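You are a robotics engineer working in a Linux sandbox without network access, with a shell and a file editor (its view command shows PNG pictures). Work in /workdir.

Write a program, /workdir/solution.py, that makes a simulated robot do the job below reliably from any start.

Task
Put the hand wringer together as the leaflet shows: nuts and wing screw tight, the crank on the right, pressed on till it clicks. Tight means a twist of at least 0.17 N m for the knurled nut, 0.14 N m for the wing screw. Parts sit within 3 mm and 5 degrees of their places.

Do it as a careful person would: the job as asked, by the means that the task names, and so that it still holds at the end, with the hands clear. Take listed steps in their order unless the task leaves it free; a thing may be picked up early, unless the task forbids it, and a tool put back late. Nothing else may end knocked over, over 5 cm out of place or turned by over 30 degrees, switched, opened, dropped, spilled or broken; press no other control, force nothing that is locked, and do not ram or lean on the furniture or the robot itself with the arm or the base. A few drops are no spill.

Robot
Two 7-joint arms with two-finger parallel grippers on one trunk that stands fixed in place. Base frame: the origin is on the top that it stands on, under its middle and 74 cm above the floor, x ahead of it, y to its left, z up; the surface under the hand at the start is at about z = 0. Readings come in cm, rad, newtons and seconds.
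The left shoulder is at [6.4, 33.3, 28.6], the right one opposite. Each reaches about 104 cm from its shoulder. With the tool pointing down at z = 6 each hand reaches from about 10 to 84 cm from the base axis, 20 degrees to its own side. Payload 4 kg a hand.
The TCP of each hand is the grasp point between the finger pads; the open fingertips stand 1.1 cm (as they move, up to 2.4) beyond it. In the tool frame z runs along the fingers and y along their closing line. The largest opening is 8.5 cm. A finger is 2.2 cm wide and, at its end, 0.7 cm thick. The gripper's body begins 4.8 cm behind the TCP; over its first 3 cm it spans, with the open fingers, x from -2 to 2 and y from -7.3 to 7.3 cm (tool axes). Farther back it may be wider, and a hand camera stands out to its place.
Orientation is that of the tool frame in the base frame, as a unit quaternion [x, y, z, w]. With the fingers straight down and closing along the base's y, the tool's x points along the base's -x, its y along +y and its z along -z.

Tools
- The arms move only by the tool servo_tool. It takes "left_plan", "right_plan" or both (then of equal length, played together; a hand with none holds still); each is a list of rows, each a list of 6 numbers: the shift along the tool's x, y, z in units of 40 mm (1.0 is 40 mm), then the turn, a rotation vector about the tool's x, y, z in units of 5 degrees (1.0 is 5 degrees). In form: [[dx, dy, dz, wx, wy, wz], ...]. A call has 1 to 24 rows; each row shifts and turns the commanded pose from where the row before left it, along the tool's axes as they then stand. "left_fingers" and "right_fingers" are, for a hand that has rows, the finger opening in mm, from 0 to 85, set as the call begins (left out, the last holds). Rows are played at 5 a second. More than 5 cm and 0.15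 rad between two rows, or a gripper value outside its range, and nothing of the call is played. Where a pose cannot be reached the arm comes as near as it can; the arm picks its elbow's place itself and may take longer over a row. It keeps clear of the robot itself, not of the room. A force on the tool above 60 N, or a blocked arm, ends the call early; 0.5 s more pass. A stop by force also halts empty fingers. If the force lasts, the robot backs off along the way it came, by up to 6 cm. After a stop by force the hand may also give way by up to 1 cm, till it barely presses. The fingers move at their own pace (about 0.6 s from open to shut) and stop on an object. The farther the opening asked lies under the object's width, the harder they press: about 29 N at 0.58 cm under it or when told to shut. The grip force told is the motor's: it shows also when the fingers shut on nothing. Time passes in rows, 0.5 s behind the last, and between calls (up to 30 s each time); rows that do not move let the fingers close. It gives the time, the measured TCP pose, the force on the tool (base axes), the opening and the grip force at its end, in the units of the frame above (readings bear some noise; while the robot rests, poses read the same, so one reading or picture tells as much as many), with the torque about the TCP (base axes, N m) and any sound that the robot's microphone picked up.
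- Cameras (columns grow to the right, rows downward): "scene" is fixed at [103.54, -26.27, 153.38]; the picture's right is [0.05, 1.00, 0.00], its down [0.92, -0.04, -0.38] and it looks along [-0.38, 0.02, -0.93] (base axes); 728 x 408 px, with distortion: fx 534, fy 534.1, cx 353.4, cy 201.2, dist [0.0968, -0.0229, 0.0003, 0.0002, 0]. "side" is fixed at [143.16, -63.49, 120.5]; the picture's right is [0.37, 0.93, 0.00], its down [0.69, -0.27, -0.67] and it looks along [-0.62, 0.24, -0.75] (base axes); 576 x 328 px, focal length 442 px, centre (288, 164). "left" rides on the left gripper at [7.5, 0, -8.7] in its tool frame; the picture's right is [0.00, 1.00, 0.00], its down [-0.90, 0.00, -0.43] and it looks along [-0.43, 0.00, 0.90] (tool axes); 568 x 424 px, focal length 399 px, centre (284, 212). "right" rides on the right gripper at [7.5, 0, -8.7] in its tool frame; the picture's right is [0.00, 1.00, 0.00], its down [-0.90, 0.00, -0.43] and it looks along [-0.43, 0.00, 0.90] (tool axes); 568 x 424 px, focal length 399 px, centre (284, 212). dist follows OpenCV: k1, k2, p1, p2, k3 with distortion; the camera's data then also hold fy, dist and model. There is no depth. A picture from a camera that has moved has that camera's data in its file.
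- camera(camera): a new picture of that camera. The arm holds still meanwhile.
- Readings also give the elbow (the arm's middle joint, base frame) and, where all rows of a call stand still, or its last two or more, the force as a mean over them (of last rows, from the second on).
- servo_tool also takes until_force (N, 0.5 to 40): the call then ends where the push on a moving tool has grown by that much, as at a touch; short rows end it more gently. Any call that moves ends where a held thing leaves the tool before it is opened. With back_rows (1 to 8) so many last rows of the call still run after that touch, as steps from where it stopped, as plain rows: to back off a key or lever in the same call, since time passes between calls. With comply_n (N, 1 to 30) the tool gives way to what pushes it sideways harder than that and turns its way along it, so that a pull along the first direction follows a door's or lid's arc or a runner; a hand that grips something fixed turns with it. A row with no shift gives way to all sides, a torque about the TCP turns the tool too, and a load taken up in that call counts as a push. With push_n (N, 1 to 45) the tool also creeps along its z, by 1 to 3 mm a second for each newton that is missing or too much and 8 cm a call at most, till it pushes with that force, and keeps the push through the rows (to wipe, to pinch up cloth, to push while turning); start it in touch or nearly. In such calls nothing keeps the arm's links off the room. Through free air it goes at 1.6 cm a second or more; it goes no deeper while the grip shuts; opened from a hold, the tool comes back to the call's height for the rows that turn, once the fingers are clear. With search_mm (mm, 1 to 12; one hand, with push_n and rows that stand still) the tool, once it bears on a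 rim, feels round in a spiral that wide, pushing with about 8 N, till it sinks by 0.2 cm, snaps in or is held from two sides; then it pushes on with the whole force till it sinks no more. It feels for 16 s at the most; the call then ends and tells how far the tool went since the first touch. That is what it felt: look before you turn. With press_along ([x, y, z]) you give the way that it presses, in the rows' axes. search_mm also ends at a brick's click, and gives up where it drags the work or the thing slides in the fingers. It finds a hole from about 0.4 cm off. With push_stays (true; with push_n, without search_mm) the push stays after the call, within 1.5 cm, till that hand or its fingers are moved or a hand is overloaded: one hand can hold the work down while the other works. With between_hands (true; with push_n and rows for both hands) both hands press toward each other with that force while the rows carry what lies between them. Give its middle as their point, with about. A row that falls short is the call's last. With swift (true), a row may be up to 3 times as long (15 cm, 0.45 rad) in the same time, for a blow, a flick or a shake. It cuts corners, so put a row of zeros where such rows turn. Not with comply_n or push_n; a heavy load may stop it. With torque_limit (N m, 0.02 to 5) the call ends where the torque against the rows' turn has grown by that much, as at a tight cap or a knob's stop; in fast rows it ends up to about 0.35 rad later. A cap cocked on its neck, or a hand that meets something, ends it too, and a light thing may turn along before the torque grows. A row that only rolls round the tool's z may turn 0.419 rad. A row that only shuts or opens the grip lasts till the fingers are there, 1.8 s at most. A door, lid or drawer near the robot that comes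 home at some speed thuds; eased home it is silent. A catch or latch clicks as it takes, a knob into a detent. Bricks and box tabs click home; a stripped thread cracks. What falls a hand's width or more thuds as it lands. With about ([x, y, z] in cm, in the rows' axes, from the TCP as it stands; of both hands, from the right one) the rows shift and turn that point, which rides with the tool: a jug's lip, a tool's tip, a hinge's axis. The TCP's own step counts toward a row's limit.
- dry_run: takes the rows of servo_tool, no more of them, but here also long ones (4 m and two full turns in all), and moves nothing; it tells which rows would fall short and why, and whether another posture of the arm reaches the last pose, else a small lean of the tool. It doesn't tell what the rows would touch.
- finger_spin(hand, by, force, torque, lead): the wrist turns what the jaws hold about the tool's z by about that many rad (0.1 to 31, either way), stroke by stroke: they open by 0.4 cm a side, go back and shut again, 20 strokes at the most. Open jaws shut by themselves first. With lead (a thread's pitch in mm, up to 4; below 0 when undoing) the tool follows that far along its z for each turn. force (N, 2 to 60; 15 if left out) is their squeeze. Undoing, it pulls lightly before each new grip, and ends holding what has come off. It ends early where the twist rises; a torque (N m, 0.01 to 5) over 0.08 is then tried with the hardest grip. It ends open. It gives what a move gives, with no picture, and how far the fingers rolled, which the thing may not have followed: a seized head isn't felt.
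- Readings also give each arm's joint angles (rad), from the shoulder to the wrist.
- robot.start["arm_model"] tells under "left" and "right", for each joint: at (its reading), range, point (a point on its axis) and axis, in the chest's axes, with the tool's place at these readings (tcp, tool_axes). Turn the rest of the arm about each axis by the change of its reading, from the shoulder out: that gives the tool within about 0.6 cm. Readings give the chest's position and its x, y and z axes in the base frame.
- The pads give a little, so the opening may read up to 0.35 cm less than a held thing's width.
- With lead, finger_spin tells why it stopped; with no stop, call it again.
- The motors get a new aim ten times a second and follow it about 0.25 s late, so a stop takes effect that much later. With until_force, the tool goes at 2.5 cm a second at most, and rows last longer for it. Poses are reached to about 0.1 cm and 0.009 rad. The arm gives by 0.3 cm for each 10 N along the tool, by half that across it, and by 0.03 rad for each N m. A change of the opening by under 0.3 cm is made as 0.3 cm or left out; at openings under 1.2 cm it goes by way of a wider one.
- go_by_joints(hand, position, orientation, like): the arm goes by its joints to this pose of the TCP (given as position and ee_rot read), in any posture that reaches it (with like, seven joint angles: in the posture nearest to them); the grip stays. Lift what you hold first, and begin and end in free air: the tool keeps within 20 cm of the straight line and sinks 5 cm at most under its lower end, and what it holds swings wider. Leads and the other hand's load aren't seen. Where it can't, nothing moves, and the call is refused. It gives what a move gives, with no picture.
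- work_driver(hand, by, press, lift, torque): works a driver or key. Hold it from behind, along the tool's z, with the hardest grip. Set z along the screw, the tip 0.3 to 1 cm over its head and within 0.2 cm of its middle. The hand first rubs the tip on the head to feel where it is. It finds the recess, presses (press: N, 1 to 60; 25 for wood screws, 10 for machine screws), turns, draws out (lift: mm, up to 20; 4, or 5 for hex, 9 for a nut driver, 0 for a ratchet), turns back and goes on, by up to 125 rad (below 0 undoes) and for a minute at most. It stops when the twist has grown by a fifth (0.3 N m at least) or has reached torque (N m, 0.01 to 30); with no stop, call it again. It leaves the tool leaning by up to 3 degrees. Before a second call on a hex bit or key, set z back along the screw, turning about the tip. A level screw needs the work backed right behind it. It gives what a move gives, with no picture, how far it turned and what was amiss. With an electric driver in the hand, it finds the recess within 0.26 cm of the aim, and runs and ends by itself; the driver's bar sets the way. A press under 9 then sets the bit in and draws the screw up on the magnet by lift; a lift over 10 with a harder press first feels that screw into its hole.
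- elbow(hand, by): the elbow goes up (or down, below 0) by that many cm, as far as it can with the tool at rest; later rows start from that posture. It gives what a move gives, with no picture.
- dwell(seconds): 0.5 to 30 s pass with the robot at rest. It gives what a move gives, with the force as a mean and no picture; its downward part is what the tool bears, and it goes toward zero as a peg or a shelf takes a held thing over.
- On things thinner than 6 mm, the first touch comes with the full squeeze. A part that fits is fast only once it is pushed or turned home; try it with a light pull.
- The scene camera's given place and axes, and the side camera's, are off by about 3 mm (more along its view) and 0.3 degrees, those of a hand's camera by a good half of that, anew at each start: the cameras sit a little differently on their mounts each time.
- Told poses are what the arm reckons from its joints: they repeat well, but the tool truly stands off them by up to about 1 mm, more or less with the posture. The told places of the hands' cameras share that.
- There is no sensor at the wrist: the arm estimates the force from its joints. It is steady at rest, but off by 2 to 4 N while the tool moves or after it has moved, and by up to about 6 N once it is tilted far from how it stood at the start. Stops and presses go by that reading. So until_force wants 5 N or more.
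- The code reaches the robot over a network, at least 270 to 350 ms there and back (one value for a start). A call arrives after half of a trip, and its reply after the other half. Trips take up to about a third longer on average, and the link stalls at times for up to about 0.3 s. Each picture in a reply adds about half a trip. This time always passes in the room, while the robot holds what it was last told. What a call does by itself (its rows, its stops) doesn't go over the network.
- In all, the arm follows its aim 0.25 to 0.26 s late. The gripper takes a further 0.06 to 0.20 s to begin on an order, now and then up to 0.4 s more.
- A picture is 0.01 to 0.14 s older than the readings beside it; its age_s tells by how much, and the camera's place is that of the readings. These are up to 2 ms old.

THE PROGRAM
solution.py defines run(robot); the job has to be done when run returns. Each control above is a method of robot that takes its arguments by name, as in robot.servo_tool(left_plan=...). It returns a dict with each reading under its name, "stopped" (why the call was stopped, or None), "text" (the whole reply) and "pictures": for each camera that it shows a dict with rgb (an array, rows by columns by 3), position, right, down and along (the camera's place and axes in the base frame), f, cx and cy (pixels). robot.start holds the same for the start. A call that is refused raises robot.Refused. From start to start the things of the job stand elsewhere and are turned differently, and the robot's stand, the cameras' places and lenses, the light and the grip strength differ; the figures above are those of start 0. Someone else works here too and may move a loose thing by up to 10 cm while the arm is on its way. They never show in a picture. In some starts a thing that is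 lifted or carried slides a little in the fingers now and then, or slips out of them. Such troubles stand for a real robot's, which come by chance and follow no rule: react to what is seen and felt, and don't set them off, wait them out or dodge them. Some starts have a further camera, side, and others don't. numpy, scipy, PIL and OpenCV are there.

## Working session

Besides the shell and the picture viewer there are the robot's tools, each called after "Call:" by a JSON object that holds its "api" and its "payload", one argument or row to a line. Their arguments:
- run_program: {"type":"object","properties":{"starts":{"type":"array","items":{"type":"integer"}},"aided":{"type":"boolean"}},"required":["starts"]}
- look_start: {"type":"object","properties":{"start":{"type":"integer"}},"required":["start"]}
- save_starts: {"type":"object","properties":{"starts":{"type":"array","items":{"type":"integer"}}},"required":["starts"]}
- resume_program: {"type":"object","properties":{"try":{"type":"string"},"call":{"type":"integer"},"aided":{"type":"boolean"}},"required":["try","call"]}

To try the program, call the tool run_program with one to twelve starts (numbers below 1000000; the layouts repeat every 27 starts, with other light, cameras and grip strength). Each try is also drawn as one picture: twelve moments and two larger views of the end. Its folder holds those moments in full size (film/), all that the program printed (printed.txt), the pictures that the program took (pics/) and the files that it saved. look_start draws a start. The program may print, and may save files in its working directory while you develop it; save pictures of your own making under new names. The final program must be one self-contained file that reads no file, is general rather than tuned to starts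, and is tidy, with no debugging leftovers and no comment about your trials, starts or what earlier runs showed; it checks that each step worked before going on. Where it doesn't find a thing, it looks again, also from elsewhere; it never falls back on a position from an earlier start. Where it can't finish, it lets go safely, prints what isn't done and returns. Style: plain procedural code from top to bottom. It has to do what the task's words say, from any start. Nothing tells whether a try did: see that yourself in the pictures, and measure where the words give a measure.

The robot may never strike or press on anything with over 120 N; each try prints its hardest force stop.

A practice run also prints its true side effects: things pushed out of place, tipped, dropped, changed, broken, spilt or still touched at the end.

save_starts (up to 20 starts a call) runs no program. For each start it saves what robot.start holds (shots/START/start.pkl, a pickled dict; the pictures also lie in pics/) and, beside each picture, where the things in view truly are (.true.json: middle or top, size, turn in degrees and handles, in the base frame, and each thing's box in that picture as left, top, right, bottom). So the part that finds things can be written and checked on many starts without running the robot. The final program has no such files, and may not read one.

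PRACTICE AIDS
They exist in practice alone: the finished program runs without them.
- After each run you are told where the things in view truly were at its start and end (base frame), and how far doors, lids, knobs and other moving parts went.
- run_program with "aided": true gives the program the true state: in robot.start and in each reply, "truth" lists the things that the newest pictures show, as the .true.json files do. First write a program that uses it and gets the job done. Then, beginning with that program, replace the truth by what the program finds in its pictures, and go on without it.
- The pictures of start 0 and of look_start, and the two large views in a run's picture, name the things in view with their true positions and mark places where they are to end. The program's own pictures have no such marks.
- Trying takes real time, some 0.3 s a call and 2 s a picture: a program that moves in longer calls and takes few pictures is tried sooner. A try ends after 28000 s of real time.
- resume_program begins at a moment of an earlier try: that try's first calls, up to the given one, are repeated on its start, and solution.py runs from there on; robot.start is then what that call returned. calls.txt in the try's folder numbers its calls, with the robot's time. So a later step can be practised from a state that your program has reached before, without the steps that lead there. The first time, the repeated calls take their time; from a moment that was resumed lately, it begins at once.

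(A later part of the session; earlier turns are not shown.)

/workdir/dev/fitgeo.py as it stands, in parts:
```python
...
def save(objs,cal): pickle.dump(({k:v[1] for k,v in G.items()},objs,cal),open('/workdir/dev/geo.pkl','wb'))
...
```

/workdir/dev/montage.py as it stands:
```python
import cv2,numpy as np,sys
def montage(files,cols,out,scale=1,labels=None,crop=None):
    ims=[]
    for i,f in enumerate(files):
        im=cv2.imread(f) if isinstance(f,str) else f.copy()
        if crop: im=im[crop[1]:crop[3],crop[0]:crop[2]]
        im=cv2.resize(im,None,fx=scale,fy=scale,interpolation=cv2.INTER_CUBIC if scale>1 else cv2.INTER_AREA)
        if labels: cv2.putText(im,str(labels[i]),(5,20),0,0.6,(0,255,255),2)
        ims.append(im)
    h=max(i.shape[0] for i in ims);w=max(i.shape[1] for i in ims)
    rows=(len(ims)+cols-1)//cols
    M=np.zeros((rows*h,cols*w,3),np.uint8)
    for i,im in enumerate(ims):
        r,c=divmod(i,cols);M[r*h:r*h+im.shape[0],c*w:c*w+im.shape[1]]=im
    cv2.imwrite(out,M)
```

```bash
cd /workdir; cat src/f_planning.py src/h_fitting.py
```

```text
# ---------------------------------------------------------------- choosing holds

UP = np.array([0., 0, 1])


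def loose():
    return [thing for thing in W.things if not thing.fixed and thing.T is not None and thing.grip is None]


def alike(sort, T, turns=None):
    """The poses in which a part looks the same as in T."""
    sides = [T] if sort.twin is None or sort.mark else [T, T @ sort.twin]
    return np.array([side @ turn(z=angle) for side in sides for angle in np.arange(0, 360, 360 / (turns or sort.turns or 24))])


def standing_obstacles(*but):
    return bodies(*but) + [(TRUNK, np.eye(4))] + arm_bodies('left')[:3] + arm_bodies('right')[:3]


def effort(hand, T, back):
    """What it costs the hand to come to these tool poses from so far back; infinite where it cannot."""
    able = ((T[..., 2, 2] < -.45) & (T[..., 2, :] @ (10, 0, -8.2, 1) > 1) & reaches(hand, T) & reaches(hand, pose(back) @ T)
            & (np.linalg.norm(T[..., :2, 3] - W.shoulder[hand][:2], axis=-1) < 83))
    stretch = np.maximum(posture(hand, pose(back) @ T)[1][..., 0] - 70, 0)
    return np.where(able, twisted(hand, T) + 3 * (1 + T[..., 2, 2]) + (hand == 'left') / 4 + stretch, np.inf)


def passes(T, way, distances, openings, others, margin):
    """Whether the hand has this much room at all those distances back from a pose, with each of the openings."""
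    return all(clearance(pose(way * back) @ T, opening, others, enough=margin) >= margin
               for opening in openings for back in distances)


def way_in(T):
    """The steepest way back from a hold that is square to the jaws' closing line."""
    return unit(UP - T[:3, 1] * T[2, 1])


def jaw_room(T, wide, body, others, margin):
    """The opening, a little over the body's width, with which the hand can come down to the pose; or None."""
    return next((opening for opening in (wide + 1.4, wide + .8)
                 if passes(T, way_in(T), (0, 1.5, 3, 5, 7), (opening, wide), others, margin)
                 and passes(T, way_in(T), (0, 1, 2, 4), [opening], [body], .1)), None)


def plans(thing, start, goal, rooms):
    """The ways to take a thing from start to the goal in one hold, the better ones first.

    rooms keeps, for the holds that have been tried, whether the jaws have room at the start."""
    holds, others, options, clear = thing.sort.holds, standing_obstacles(thing), [], {}
    costs = [hold.cost if (hold.seats or not goal.seat) and rooms.get(k, True) else np.inf for k, hold in enumerate(holds)]
    turning = np.array([[apart(start, T)[1] * min(thing.sort.form.radius, 10) / 1500] for T in goal.poses])
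    for hand in HANDS:
        cost = costs + effort(hand, start @ thing.sort.poses, 6 * UP)
        some = np.flatnonzero(cost < np.inf)
        cost = cost[some] + effort(hand, goal.poses[:, None] @ thing.sort.poses[some], goal.hover * goal.way) + turning
        options += [(cost[i, j], hand, i, some[j]) for i, j in np.argwhere(cost < np.inf)]
    for _, hand, i, k in sorted(options):
        wide, end = holds[k].width, goal.poses[i] @ holds[k].T
        key = tuple(end.round(2).flat)
        if key not in clear and rooms.get(k, True):
            clear[key] = passes(end, goal.way, np.linspace(goal.drop, goal.hover, 4), (wide + .8, wide), others, .12)
        if k not in rooms and clear[key]:
            rooms[k] = jaw_room(start @ holds[k].T, wide, (thing.sort.form, start), others, .3)
        if rooms.get(k) and clear[key]:
            yield Record(thing=thing, hand=hand, hold=holds[k], target=goal.poses[i], goal=goal)


def on_table(form, T):
    return apply(inv(W.frame.T) @ T, form.corners)[:, 1].min() > -24


def places(thing, rests):
    """Goals on the table for a thing that rests so: near it, with room round them, and if may be in reach of both hands."""
    sort, others, chosen = thing.sort, standing_obstacles(thing), []

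    def cost(spot):
        stretch = sum(max(abs(np.linalg.norm((spot[:3, 3] - W.shoulder[hand])[:2]) - 49.5) - 18.5, 0) for hand in HANDS)
        brink = max(-12 - apply(inv(W.frame.T), spot[:3, 3])[1], 0)
        return apart(spot, thing.T)[0] / 15 - gap((PAD, spot), others, 7) + (stretch + brink) / 5

    for spot in sorted((W.frame.T @ shift(x, y) for x in range(-40, 44, 3) for y in range(-21, 19, 3)), key=cost):
        cramped = spot[0, 3] < 10 or min(np.linalg.norm((spot[:3, 3] - W.shoulder[hand])[:2]) for hand in HANDS) < 26
        if len(chosen) < 6 and not cramped and all(apart(spot, one)[0] > 8 for one in chosen):
            poses = [spot @ turn(z=yaw) @ shift(*-apply(rest, sort.form.middle)[:2]) @ rest for rest in rests
                     for yaw in range(0, 360 // (sort.turns or 8) if abs(rest[2, 2]) > .99 else 360, 45)]
            poses = [T for T in poses if on_table(sort.form, T) and gap((sort.form, T), others, 1.5) >= 1.5]
            chosen += [spot] * bool(poses)
            yield from (Record(poses=alike(sort, T), way=UP, hover=3., drop=0., seat=False) for T in poses)


def relays(thing, goal):
    """The first of several holds that bring a thing to the goal: it is set upright, or before that on its side."""
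    upright, rooms = [], {}
    for place in places(thing, thing.sort.rests[:1]):
        if any(plans(thing, place.poses[0], goal, {})):
            upright.append(place)
            yield from plans(thing, thing.T, place, rooms)
    for place in places(thing, thing.sort.rests[1:]):
        plan = next(plans(thing, thing.T, place, rooms), None)
        if plan and any(any(plans(thing, place.poses[0], one, {})) for one in upright or [goal]):
            yield plan


def rescues(thing, *but):
    """Any holds that lift a thing out of where it lies, whatever they are good for after that."""
    form, others, holds = thing.sort.form, standing_obstacles(thing, *but), []
    built = [body_of(one) for one in W.things if one.fixed]
    if min(gap((form, shift(z=up) @ thing.T), built) for up in (1.5, 3, 5, 8)) < -.3:
        return
    for (wide, place, way), side in itertools.product(thing.sort.pinches, (1, -1)):
        closing = side * thing.T[:3, :3] @ way
        if abs(closing[2]) < .8:
            across = unit(np.cross(UP, closing))
            T = inv(thing.T) @ pose(apply(thing.T, place), np.c_[across, closing, np.cross(across, closing)])
            holds += [Record(width=wide, T=T @ turn(y=lean) @ shift(slide, 0, bite - tips_of(wide)),
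                             cost=np.linalg.norm(place - form.middle) / 3 + abs(lean) / 30 + abs(slide) - 3 * bite)
                      for lean in range(-60, 61, 15) for slide in (0, .7, -.7) for bite in (.7, .4, .15)]
    poses = thing.T @ np.reshape([hold.T for hold in holds], (-1, 4, 4))
    options = sorted((cost + holds[k].cost, hand, k) for hand in HANDS
                     for k, cost in enumerate(effort(hand, poses, 6 * UP)) if cost < np.inf)
    for margin, (_, hand, k) in itertools.product((.3, .1), options):
        if reaches(hand, shift(z=6) @ poses[k]) and jaw_room(poses[k], holds[k].width, body_of(thing), others, margin):
            yield Record(thing=thing, hand=hand, hold=holds[k])


# ---------------------------------------------------------------- putting parts in

def on_frame(camera):
    """A picture whose camera's place is corrected by how it shows the frame; if it shows little, as it usually is."""
    view, usual, others = picture(camera), W.offset[camera], bodies(W.frame)
    seen = inv(usual) @ W.frame.T
    in_view = support(FRAME, seen, [view], others)[1]
    for reach in (.5, .2) if in_view > .1 else ():
        seen = fit(FRAME, seen, [view], (.12, .12, .12, .15, .15, .15), others, reach, view.T)
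    view.offset = W.frame.T @ inv(seen)
    W.offset[camera] = usual @ twist(steps_of(inv(usual) @ view.offset) * in_view / 2)
    log('  on frame', camera, np.round(support(FRAME, seen, [view], bodies(W.frame)), 2), steps_of(inv(W.frame.T @ shift(z=15)) @ seen @ shift(z=15)).round(2))
    view.T = view.offset @ view.T
    view.bodies = [(form, view.offset @ T) for form, T in view.bodies]
    return view


def backing(sort, T, way, others, room, most=16):
    """How far back along the way a part has to go from this pose before it has that much room for good."""
    return next((back for back in np.arange(most, 0, -.2) if gap((sort.form, pose(way * back) @ T), others, room) < room), 0)


def carry(hand, goal, end):
    """Brings the held part to the goal: low over the table to the frame's side, up, and slowly across."""
    thing, others = W.held[hand], obstacles(hand)
    load, start = (thing.sort.form, thing.grip), tool(hand)[:3, 3] - goal[:3, 3]
    sink = max(0, apply(goal @ thing.grip, thing.sort.form.corners)[:, 2].min() - 5.5)
    room = clearance(goal, width(hand), others, load) - .1
    sides = [(W.frame.T @ turn(z=angle))[:3, 0] * distance for angle in range(0, 360, 45) for distance in range(7, 26, 3)]
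    for side in sorted(sides, key=lambda side: np.linalg.norm(side) + .3 * np.linalg.norm((start - side)[:2])):
        high, low = pose(side) @ goal, pose(side - sink * UP) @ goal
        if (reaches(hand, low) and reaches(hand, high)
                and all(clearance(T, width(hand), others, load, 1.5) >= 1.5 for T in straight(high, low)[::-1])
                and all(clearance(T, width(hand), others, load) >= min(.8, room + .15 * apart(T, goal)[0])
                        for T in straight(high, goal, 1))
                and travel(hand, low, beyond=[high, goal, end])):
            move(hand, high, 2.8)
            if thing.sort.long:
                target = goal @ thing.grip
                in_hand(hand, [picture(hand)], tool(hand))
                goal = target @ inv(thing.grip)
            if feel(hand, goal, 9) < .5:
                return True
            move(hand, high, 1.5)
            return False
    return travel(hand, goal, beyond=[end])


def watch(hand, seat, back):
    """Brings the other hand's camera to where it sees the held part and its seat. Returns the cameras that do."""
    thing, form = W.held[hand], W.held[hand].sort.form
    points = form.inner[np.abs(form.inner[:, 0]) >= .6 * form.high[0]] if thing.sort.long else form.inner[:24]
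    points = np.r_[apply(seat, points), apply(pose(back) @ seat, points)]
    swept = [hand_at(thing.width + 1, pose(by) @ seat @ inv(thing.grip)) for by in (0 * UP, 6 * UP)]
    if look(other_hand(hand), points, 26 + 1.1 * form.radius, [thing], (45, 58), [apply(tool(hand), CAMERA[:3, 3])], swept):
        return [hand, other_hand(hand)]
    return [hand]


def take_aim(hand, seat, cameras, trust):
    """Looks at the held part and the frame together. Returns the tool's pose that brings the part to its seat."""
    thing, views = W.held[hand], [on_frame(camera) for camera in cameras]
    if in_hand(hand, views, views[0].offset @ tool(hand), trust) < .35:
        raise Mishap(f'the {thing.name} lies askew in the fingers')
    return inv(views[0].offset) @ seat @ inv(thing.grip)


def guide_in(name, seat, drop=0., axis=2, turns=None):
    """Fetches a part, brings it into its seat along that axis of its own, and lets go of it at most drop cm short.

    Returns the part and the cameras that have it in view."""
    sort, way = KINDS[name], seat[:3, axis]
    built = [body_of(thing) for thing in W.things if thing.fixed]
    entry = backing(sort, seat, way, built, .3) + .6
    hover = max(entry, backing(sort, seat, way, built, .9) + .3, (PIN_TOP + 1 - seat[2, 3]) * way[2])
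    plan = fetch(name, Record(poses=alike(sort, seat, turns), way=way, hover=hover, drop=drop, seat=True))
    thing, hand, seat = plan.thing, plan.hand, plan.target
    goal, others = seat @ inv(thing.grip), bodies(thing)
    if not carry(hand, pose(hover * way) @ goal, pose(drop * way) @ goal):
        W.missed.append((hand, pose(hover * way) @ goal))
        raise Mishap(f'there is no way to carry the {name} in this hold')
    cameras = watch(hand, seat, entry * way)
    log('  entry', entry, 'hover', hover, cameras)
    for trust in (.16, .1, .05):
        for back in (hover, entry, entry, entry):
            goal = take_aim(hand, seat, cameras, trust)
            error = steps_of(inv(tool(hand) @ thing.grip) @ pose(back * way) @ goal @ thing.grip)
            off = np.linalg.norm(np.delete(error[:3], axis)) + np.radians(np.linalg.norm(error[3:])) * min(sort.form.radius, 6)
            log('  error', error.round(2), off)
            if off > .12:
                ease(hand, pose(back * way) @ goal, way)
            elif back == entry:
                break
            if back > entry and feel(hand, pose(entry * way) @ goal) > .3:
                break
        stop = next((back for back in np.arange(0, drop + .5, .15)
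                     if passes(seat @ inv(thing.grip), way, [back], (thing.width + .8, thing.width), others, .1)), drop)
        goal = pose(stop * way) @ goal
        if feel(hand, pose(-.15 * way) @ goal, 7, .3) > .38:
            push(hand, way, 8, 3, search_mm=4)
        short = (tool(hand) - goal)[:3, 3] @ way
        log('  stop', stop, 'short', short, (tool(hand) - goal)[:3, 3] @ W.frame.T[:3, :3])
        if short < .25:
            if stop and short < -.25:
                move(hand, pose(-short * way) @ tool(hand))
            let_go(hand)
            thing.T = seat
            withdraw(hand)
            return thing, cameras
        move(hand, pose((hover - stop - short) * way) @ tool(hand), 1)
    raise Mishap(f'the {name} does not go in')


def sits(thing, seat, cameras, way=UP):
    """Whether a part shows in its seat, to these cameras as they stand or from better places."""
    form, others, eyes = thing.sort.form, bodies(thing), []
    seat = min(alike(thing.sort, seat), key=lambda T: apart(T, thing.T)[1])
    views = [on_frame(camera) for camera in cameras]
    for _ in range(3):
        T = fit(form, seat, views, (.08, .08, .06, .5, .5, .7), others, .25)
        score, in_view = support(form, T, views, others, across=way)
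        short = max(support(form, pose(back * way) @ T, views, others, across=way)[0] for back in (.5, .8, 1.2))
        log('  sits', thing.name, score, in_view, 'short', short, _loc(T))
        _truth([thing.name])
        if in_view > .4 and score > max(.42, short + .1 * (score < .7)):
            thing.T = T
            return True
        park('left')
        if not look('right', apply(seat, form.inner), 17 + 1.5 * form.radius, [thing], (0, 20, 40, 55), eyes):
            break
        views.append(on_frame('right'))
        eyes.append(views[-1].T[:3, 3])
    return False


def lying_at(name, seat, depth=.25):
    """The loose part of that name that is in the seat already, or up to depth short of it; if there is one."""
    for thing in loose():
        steps = [steps_of(inv(T) @ thing.T) for T in alike(thing.sort, seat, 24 if depth > .25 else None)]
        if thing.name == name and any(np.hypot(*step[:2]) < .35 and -.25 < step[2] < depth and np.linalg.norm(step[3:]) < 9
                                      for step in steps):
            return thing
    return None


def confirm(thing, seat, cameras=(), way=UP):
    if not sits(thing, seat, cameras, way):
        thing.astray = True
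        raise Mishap(f'the {thing.name} does not sit in its place')


def put_in(name, seat, drop=0., on='frame'):
    """Lowers a part into its seat, which is given in the axes of the part that it goes on."""
    seat = named(on).T @ seat
    thing = lying_at(name, seat)
    if not thing:
        thing, cameras = guide_in(name, seat, drop)
        confirm(thing, seat, cameras)
    thing.fixed = True


# ---------------------------------------------------------------- threads

def come_over(thing, T, wide, opening, rolls):
    """Lowers an open hand round a part that is in its place, fingertips to the origin of T. Returns the hand."""
    goals = [T @ turn(z=roll) @ DOWN @ shift(z=-tips_of(wide)) for roll in rolls]
    for cost, hand, k in sorted((effort(hand, goal, 6 * UP), hand, k) for hand in HANDS for k, goal in enumerate(goals)):
        goal = goals[k]
        if cost < np.inf and passes(goal, UP, (0, 3, 6), (opening, wide), standing_obstacles(thing), .1):
            park(other_hand(hand))
            if travel(hand, shift(z=6) @ goal, opening, [goal]):
                goal = inv(on_frame(hand).offset) @ goal
                ease(hand, shift(z=4.5) @ goal)
                if feel(hand, goal) < .3:
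                    return hand
                thing.astray = True
                raise Mishap(f'the fingers met something over the {thing.name}')
    raise Stuck(f'the {thing.name} cannot be reached from above')


def spin(hand, angle, torque):
    """Turns what is between the fingers clockwise. True if the twist rose to the torque."""
    reply = call('finger_spin', hand=hand, by=float(np.radians(angle)), torque=torque, lead=1.2)
    if 'on nothing' in reply['text']:
        rest(hand, opening=6)
        raise Mishap('the fingers have lost what they were turning')
    return 'rose to the torque' in reply['text']


def screw_nut(end):
    seat = W.frame.T @ shift(end * POST_X, end * STUD_Y, POST_TOP + 1.18)
    thing = lying_at('knurled nut', seat, 1.)
    if not thing:
        thing, cameras = guide_in('knurled nut', shift(z=.67) @ seat)
        confirm(thing, shift(z=.67) @ seat, cameras)
    hand = come_over(thing, shift(z=.5) @ seat, 2.46, 3.7, range(0, 360, 30))
    tight = any(spin(hand, 1700, .26) for _ in range(5))
    withdraw(hand)
    confirm(thing, seat, [hand])
    if not tight:
        raise Mishap('a nut does not get tight')
    thing.fixed = True


def screw_wings():
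    """The last turn comes in short strokes, so that the jaws stay square to the wings."""
    seat = W.frame.T @ shift(z=POST_TOP + 2.03)
    thing = lying_at('wing screw', seat, 1.2)
    if not thing:
        thing, cameras = guide_in('wing screw', shift(z=.7) @ seat, 1.5, turns=24)
        confirm(thing, thing.T, cameras)
    hand = come_over(thing, thing.T @ shift(z=.4), 4.4, 5.6, ACROSS)
    thing.astray = True
    tight = any(spin(hand, 1700, .07) and any(spin(hand, 25, .22) for _ in range(4)) for _ in range(8))
    thing.T, thing.astray = seat @ turn(z=bearing_of((inv(seat) @ tool(hand))[:3, 1])), False
    withdraw(hand)
    confirm(thing, thing.T, [hand])
    if not tight:
        raise Mishap('the wing screw does not get tight')
    thing.fixed = True


# ---------------------------------------------------------------- the boards and the crank

def press(thing, point, way, forces):
    """Presses on a point of a thing against the way, harder and harder, till it clicks."""
    touch = point_at(thing, point, way, -way / 2)
    if not touch:
        raise Stuck(f'the {thing.name} cannot be reached for pressing')
    hand, T = touch
    feel(hand, pose(-1.5 * way) @ T, 5, .3)
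    for force in forces:
        push(hand, way, force)
        if W.clicked:
            break
    move(hand, pose(2 * way) @ T, 1)


def lay_board(side):
    """The hand would meet the bars, so the board comes leaning outward, and levels as it slides down its pins."""
    seat = W.frame.T @ shift(0, side * PIN_Y, 10.14)
    thing = lying_at('feed board', seat)
    if not thing:
        thing, cameras = guide_in('feed board', shift(z=PIN_TOP - 10.14) @ seat @ turn(x=-side * 21) @ shift(z=-.4))
        if not sits(thing, seat, cameras):
            press(thing, apply(thing.T, (0, 0, 1.1)), UP, [8])
            confirm(thing, seat)
    thing.fixed = True


def hang_crank(crank, pulls=()):
    """Takes the crank by its handle, which brings it plumb; the pulls draw back the rollers that pressing shoves aside."""
    hand = come_over(crank, W.frame.T @ shift(20.7, 0, ROLLER_Z - 7.4) @ turn(y=12), 1.9, 7., (0, 180))
    rest(hand, 6, opening=1.9)
    rest(hand, opening=1.3)
    start, way, crank.astray = tool(hand), W.frame.T[:3, 0], width(hand) < 1.7
    for by in pulls:
        if (tool(hand) - start)[:3, 3] @ way < .16:
            move(hand, pose(by * way) @ start)
    rest(hand, opening=4)
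    withdraw(hand)
    if crank.astray:
        raise Mishap('the crank does not hang on its shaft')


def press_crank():
    """The crank comes swung a little to the front, where the hand has room for it."""
    seat, crank = W.frame.T @ shift(15., 0, ROLLER_Z) @ turn(x=-90), named('crank')
    way, step = seat[:3, 0], steps_of(inv(seat) @ crank.T)
    if np.hypot(*step[1:3]) > .35 or not -.6 < step[0] < 1.5:
        W.clicked = False
        guide_in('crank', pose(.4 * way) @ seat @ turn(x=-16), axis=0)
    crank.T = pose(.3 * way) @ seat
    if not W.clicked:
        hang_crank(crank)
        press(crank, apply(crank.T, (2.61, 0, 0)), way, (15, 25, 35, 45))
    if not W.clicked:
        crank.astray = True
        raise Mishap('the crank does not click')
    crank.T = seat
    hang_crank(crank, (.2, .24, .28, .32))
    _truth(['long roller', 'short roller'])
    crank.fixed = True
```

```bash
cd /workdir; python3 dev/calls.py 039_start87 60 300 | cut -c1-200 | head -150; cat dev/calls.py; grep -n "def " dev/dv.py
```

```text
se
#35 62s 044_left tcp[31.5 7.7 30.2] lean20 eds
#39 69s 049_left tcp[15.2 10.9 30.8] lean0 d(30)sdss
#45 112s 058_right tcp[34.8 -20.0 8.3] lean0 ssssdss
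#53 128s 068_right tcp[-0.0 -13.1 14.9] lean0 ssds
#58 141s 074_right tcp[-0.1 -0.1 15.0] lean0 
#59 141s 075_left tcp[11.7 -15.4 28.1] lean45 s
#61 146s 078_right tcp[0.0 -0.0 9.3] lean0 
#62 147s 079_left tcp[11.7 -15.4 28.1] lean45 sss
#66 154s 084_right tcp[-0.0 -0.1 12.7] lean0 
#67 155s 085_left tcp[11.7 -15.4 28.1] lean45 dsdsse
#74 170s 094_right tcp[22.9 9.0 12.5] lean24 ssssdsdss
#84 188s 105_right tcp[5.1 9.0 29.3] lean0 dssdss
#91 201s 113_left tcp[26.9 5.2 15.3] lean0 dssssse
#99 212s 122_left tcp[25.9 7.0 15.4] lean0 dsssssessese
#112 232s 137_left tcp[29.3 8.4 14.9] lean20 dssssdssse
#123 254s 150_right tcp[10.2 19.4 10.3] lean30 ssssdss
#131 267s 159_right tcp[-4.8 18.0 7.3] lean30 sssssdssss
#142 285s 171_right tcp[-4.1 17.9 12.8] lean0 ssssdsss
import sys,json,glob,numpy as np
sys.path.insert(0,'/workdir/dev')
run=glob.glob('/workdir/runs/'+sys.argv[1]+'*')[0];a,b=float(sys.argv[2]),float(sys.argv[3])
pics=sorted(glob.glob(run+'/pics/*.json'))
pics=[p for p in pics if '/000_' not in p]
pics.sort(key=lambda p:int(p.split('/')[-1].split('_')[0]))
k=0;out=[];prev=0
c,s=np.cos(np.radians(135)),np.sin(np.radians(135))
for l in open(run+'/calls.txt'):
    n,t,_,name=l.split()[:4];t=float(t)
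    if name=='camera':
        p=pics[k];k+=1;d=json.load(open(p))
        if a<=t<=b:
            pos=np.array(d['position']);al=np.array(d['along']);dn=np.array(d['down'])
            x=-(.43*al+.9*dn);z=.9*al-.43*dn
            tcp=pos-7.5*x+8.7*z;q=tcp-(39.59,-31.16,0)
            out.append(f"\n#{n} {t:.0f}s {p.split('/')[-1][:-5]} tcp[{c*q[0]+s*q[1]:.1f} {-s*q[0]+c*q[1]:.1f} {q[2]:.1f}] lean{np.degrees(np.arccos(-z[2]/np.linalg.norm(z))):.0f} ")
    elif a<=t<=b: out.append({'servo_tool':'s','dry_run':'d','elbow':'e','go_by_joints':'J','finger_spin':'F'}.get(name,name)+(f'({t-prev:.0f})' if t-prev>12 else ''))
    prev=t
print(''.join(out))
5:def overlay(w,view,items,scale=2,others=(),labels=None):
14:def fmt(T):
18:def loadshot(path):
23:def loadview(w,run,n):
40:def views_of(run):
43:def loadstate(w,path):
53:def rawviews(w,run,upto=None,names=None):
```

```bash
cd /workdir; sed -n 1,90p dev/dv.py; python3 - <<'E'
from PIL import Image, ImageDraw
r='runs/039_start87/pics/'
names=['094_right','105_right','113_left','122_left','137_left','150_right','159_right','171_right','185_right','197_left','209_left','216_left']
W,H=568,424
m=Image.new('RGB',(W*4,H*3))
for i,n in enumerate(names):
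    im=Image.open(r+n+'.png').convert('RGB');ImageDraw.Draw(im).text((5,5),n,fill=(255,255,0))
    m.paste(im,((i%4)*W,(i//4)*H))
m.resize((W*4*7//8,H*3*7//8)).save('v/a.png')
E
python3 dev/calls.py 039_start87 280 460
```

```text
import sys; sys.path.insert(0,'/workdir/dev')
import numpy as np, cv2, pickle, glob, time, os
from montage import montage
np.set_printoptions(precision=2,suppress=True,linewidth=190)
def overlay(w,view,items,scale=2,others=(),labels=None):
    im=cv2.resize(np.clip(view.image[:,:,::-1],0,255).astype(np.uint8),None,fx=scale,fy=scale,interpolation=cv2.INTER_CUBIC)
    for k,(sh,T) in enumerate(items):
        idx=w.outline(view,sh,T,[o for o in list(items)+list(others) if o[1] is not T])
        uv=w.project(view,w.apply(T,sh.points[idx]))
        for u in uv:
            cv2.circle(im,tuple(((u+.5)*scale*8-4).astype(int)),7,(255,0,255),-1,cv2.LINE_AA,3)
        if labels and len(uv): cv2.putText(im,labels[k],tuple((uv.mean(0)*scale).astype(int)),0,.45,(255,0,0),1)
    return im
def fmt(T):
    from scipy.spatial.transform import Rotation as R
    return f"{T[:3,3]} {R.from_matrix(T[:3,:3]).as_euler('xyz',degrees=True)}"
import json
def loadshot(path):
    d=json.load(open(path.replace('.png','.json')))
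    d={k:(np.array(v,float) if isinstance(v,list) else v) for k,v in d.items()}
    d['rgb']=cv2.imread(path)[:,:,::-1].copy()
    return d
def loadview(w,run,n):
    """view n of a run; sets the program's state to that moment"""
    run=glob.glob(f'/workdir/runs/{run:03d}_*')[0] if isinstance(run,int) else run
    p=pickle.load(open(f'{run}/v{n:03d}.pkl','rb'));s=p['state'];W=w.W
    for k in ('shoulder','mount','model','lens'): setattr(W,k,s[k])
    for k,x in s['extra'].items(): setattr(W,k,x)
    W.things=[w.Record(sort=w.KINDS[t['name']],**{'askew':False,'origins':[],'astray':False,**t}) for t in s['things']]
    W.held={h:None if i is None else W.things[i] for h,i in s['held'].items()}
    W.frame=next((t for t in W.things if t.name=='frame'),None)
    W.reply=p['reply'];shot=dict(p['shot'])
    cands=[f for f in sorted(glob.glob(f"{run}/pics/*_{p['camera']}.json")) if np.allclose(json.load(open(f))['position'],shot['position'],atol=1e-6)]
    order=[m for m in views_of(run) if m<=n and (lambda q:q['camera']==p['camera'] and np.allclose(q['shot']['position'],shot['position'],atol=1e-6))(pickle.load(open(f'{run}/v{m:03d}.pkl','rb')))] if len(cands)>1 else [n]
    cands=[c for c in cands if '/000_' not in c] or cands
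    shot['rgb']=cv2.imread(cands[min(len(order),len(cands))-1].replace('.json','.png'))[:,:,::-1].copy()
    old=W.robot;W.robot=w.Record(camera=lambda camera:dict(pictures={camera:shot}))
    v=w.picture(p['camera']);W.robot=old;v.n=n
    return v
def views_of(run):
    run=glob.glob(f'/workdir/runs/{run:03d}_*')[0] if isinstance(run,int) else run
    return sorted(int(os.path.basename(f)[1:-4]) for f in glob.glob(f'{run}/v[0-9]*.pkl'))
def loadstate(w,path):
    """state from an s- or v- pickle (reply from the latest view before it)"""
    p=pickle.load(open(path,'rb'));s=p.get('state',p);W=w.W;run=os.path.dirname(path)
    for k in ('shoulder','mount','model','lens'): setattr(W,k,s[k])
    for k,x in s['extra'].items(): setattr(W,k,x)
    W.things=[w.Record(sort=w.KINDS[t['name']],**{'askew':False,'origins':[],'astray':False,**t}) for t in s['things']]
    W.held={h:None if i is None else W.things[i] for h,i in s['held'].items()}
    W.frame=next((t for t in W.things if t.name=='frame'),None)
    W.reply=p['reply'] if 'reply' in p else pickle.load(open(f"{run}/v{max(m for m in views_of(run) if m<=s['n']):03d}.pkl",'rb'))['reply']
    w.log=print; w._loc=lambda T:fmt(w.inv(W.frame.T)@T); w._truth=lambda *a:None
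def rawviews(w,run,upto=None,names=None):
    """views of a final run, from its pictures alone"""
    W=w.W;W.reply={'left_width':8.53,'right_width':8.53};W.things=[];W.frame=None;W.missed=[]
    w.log=lambda *a:None; w._loc=lambda T:fmt(w.inv(W.frame.T)@T); w._truth=lambda *a:None; w._dv=sys.modules[__name__]
    for h in w.HANDS: w.calibrate(h,loadshot(f'{run}/pics/000_{h}.png'))
    out=[]
    for f in sorted(glob.glob(run+'/pics/*.png'),key=lambda p:int(os.path.basename(p).split('_')[0])):
        n,cam=os.path.basename(f)[:-4].split('_');n=int(n)
        if (upto is not None and n>upto) or (names is not None and n not in names): continue
        v=w.view_of(loadshot(f),[],W.tint.get(cam,1.));v.camera=cam;v.n=n
        if cam in w.HANDS:
            v.tool=v.T@w.inv(w.CAMERA);v.T=v.tool@W.mount[cam];v.bodies=[w.hand_at(8.5,v.tool)]
        out.append(v)
    return out
sss
#142 285s 171_right tcp[-4.1 17.9 12.8] lean0 ssssdsssssds
#155 313s 185_right tcp[-13.0 -0.1 30.5] lean0 
#156 314s 186_left tcp[1.3 0.4 31.9] lean45 s
#158 317s 189_right tcp[-13.0 -0.0 28.1] lean0 
#159 318s 190_left tcp[1.3 0.4 31.9] lean45 ssss
#164 331s 195_right tcp[-13.1 -0.0 23.3] lean0 
#165 331s 197_left tcp[1.3 0.4 31.9] lean45 dsssdssess
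#176 351s 209_left tcp[26.3 5.9 8.8] lean0 dsssse
#183 361s 216_left tcp[23.9 5.1 26.9] lean0 ds
#186 372s 220_left tcp[27.2 5.7 15.2] lean0 dssssse
#194 383s 228_left tcp[25.5 4.7 15.3] lean0 dssssse
#202 397s 237_left tcp[26.5 1.7 14.7] lean20 dsssssse
#211 416s 247_left tcp[26.2 5.8 8.7] lean0 dssses
#218 427s 254_left tcp[24.0 5.1 26.9] lean0 ds
#221 438s 258_left tcp[27.2 5.7 15.3] lean0 dssssese
#230 451s 267_left tcp[25.4 4.7 15.3] lean0 dssss
```

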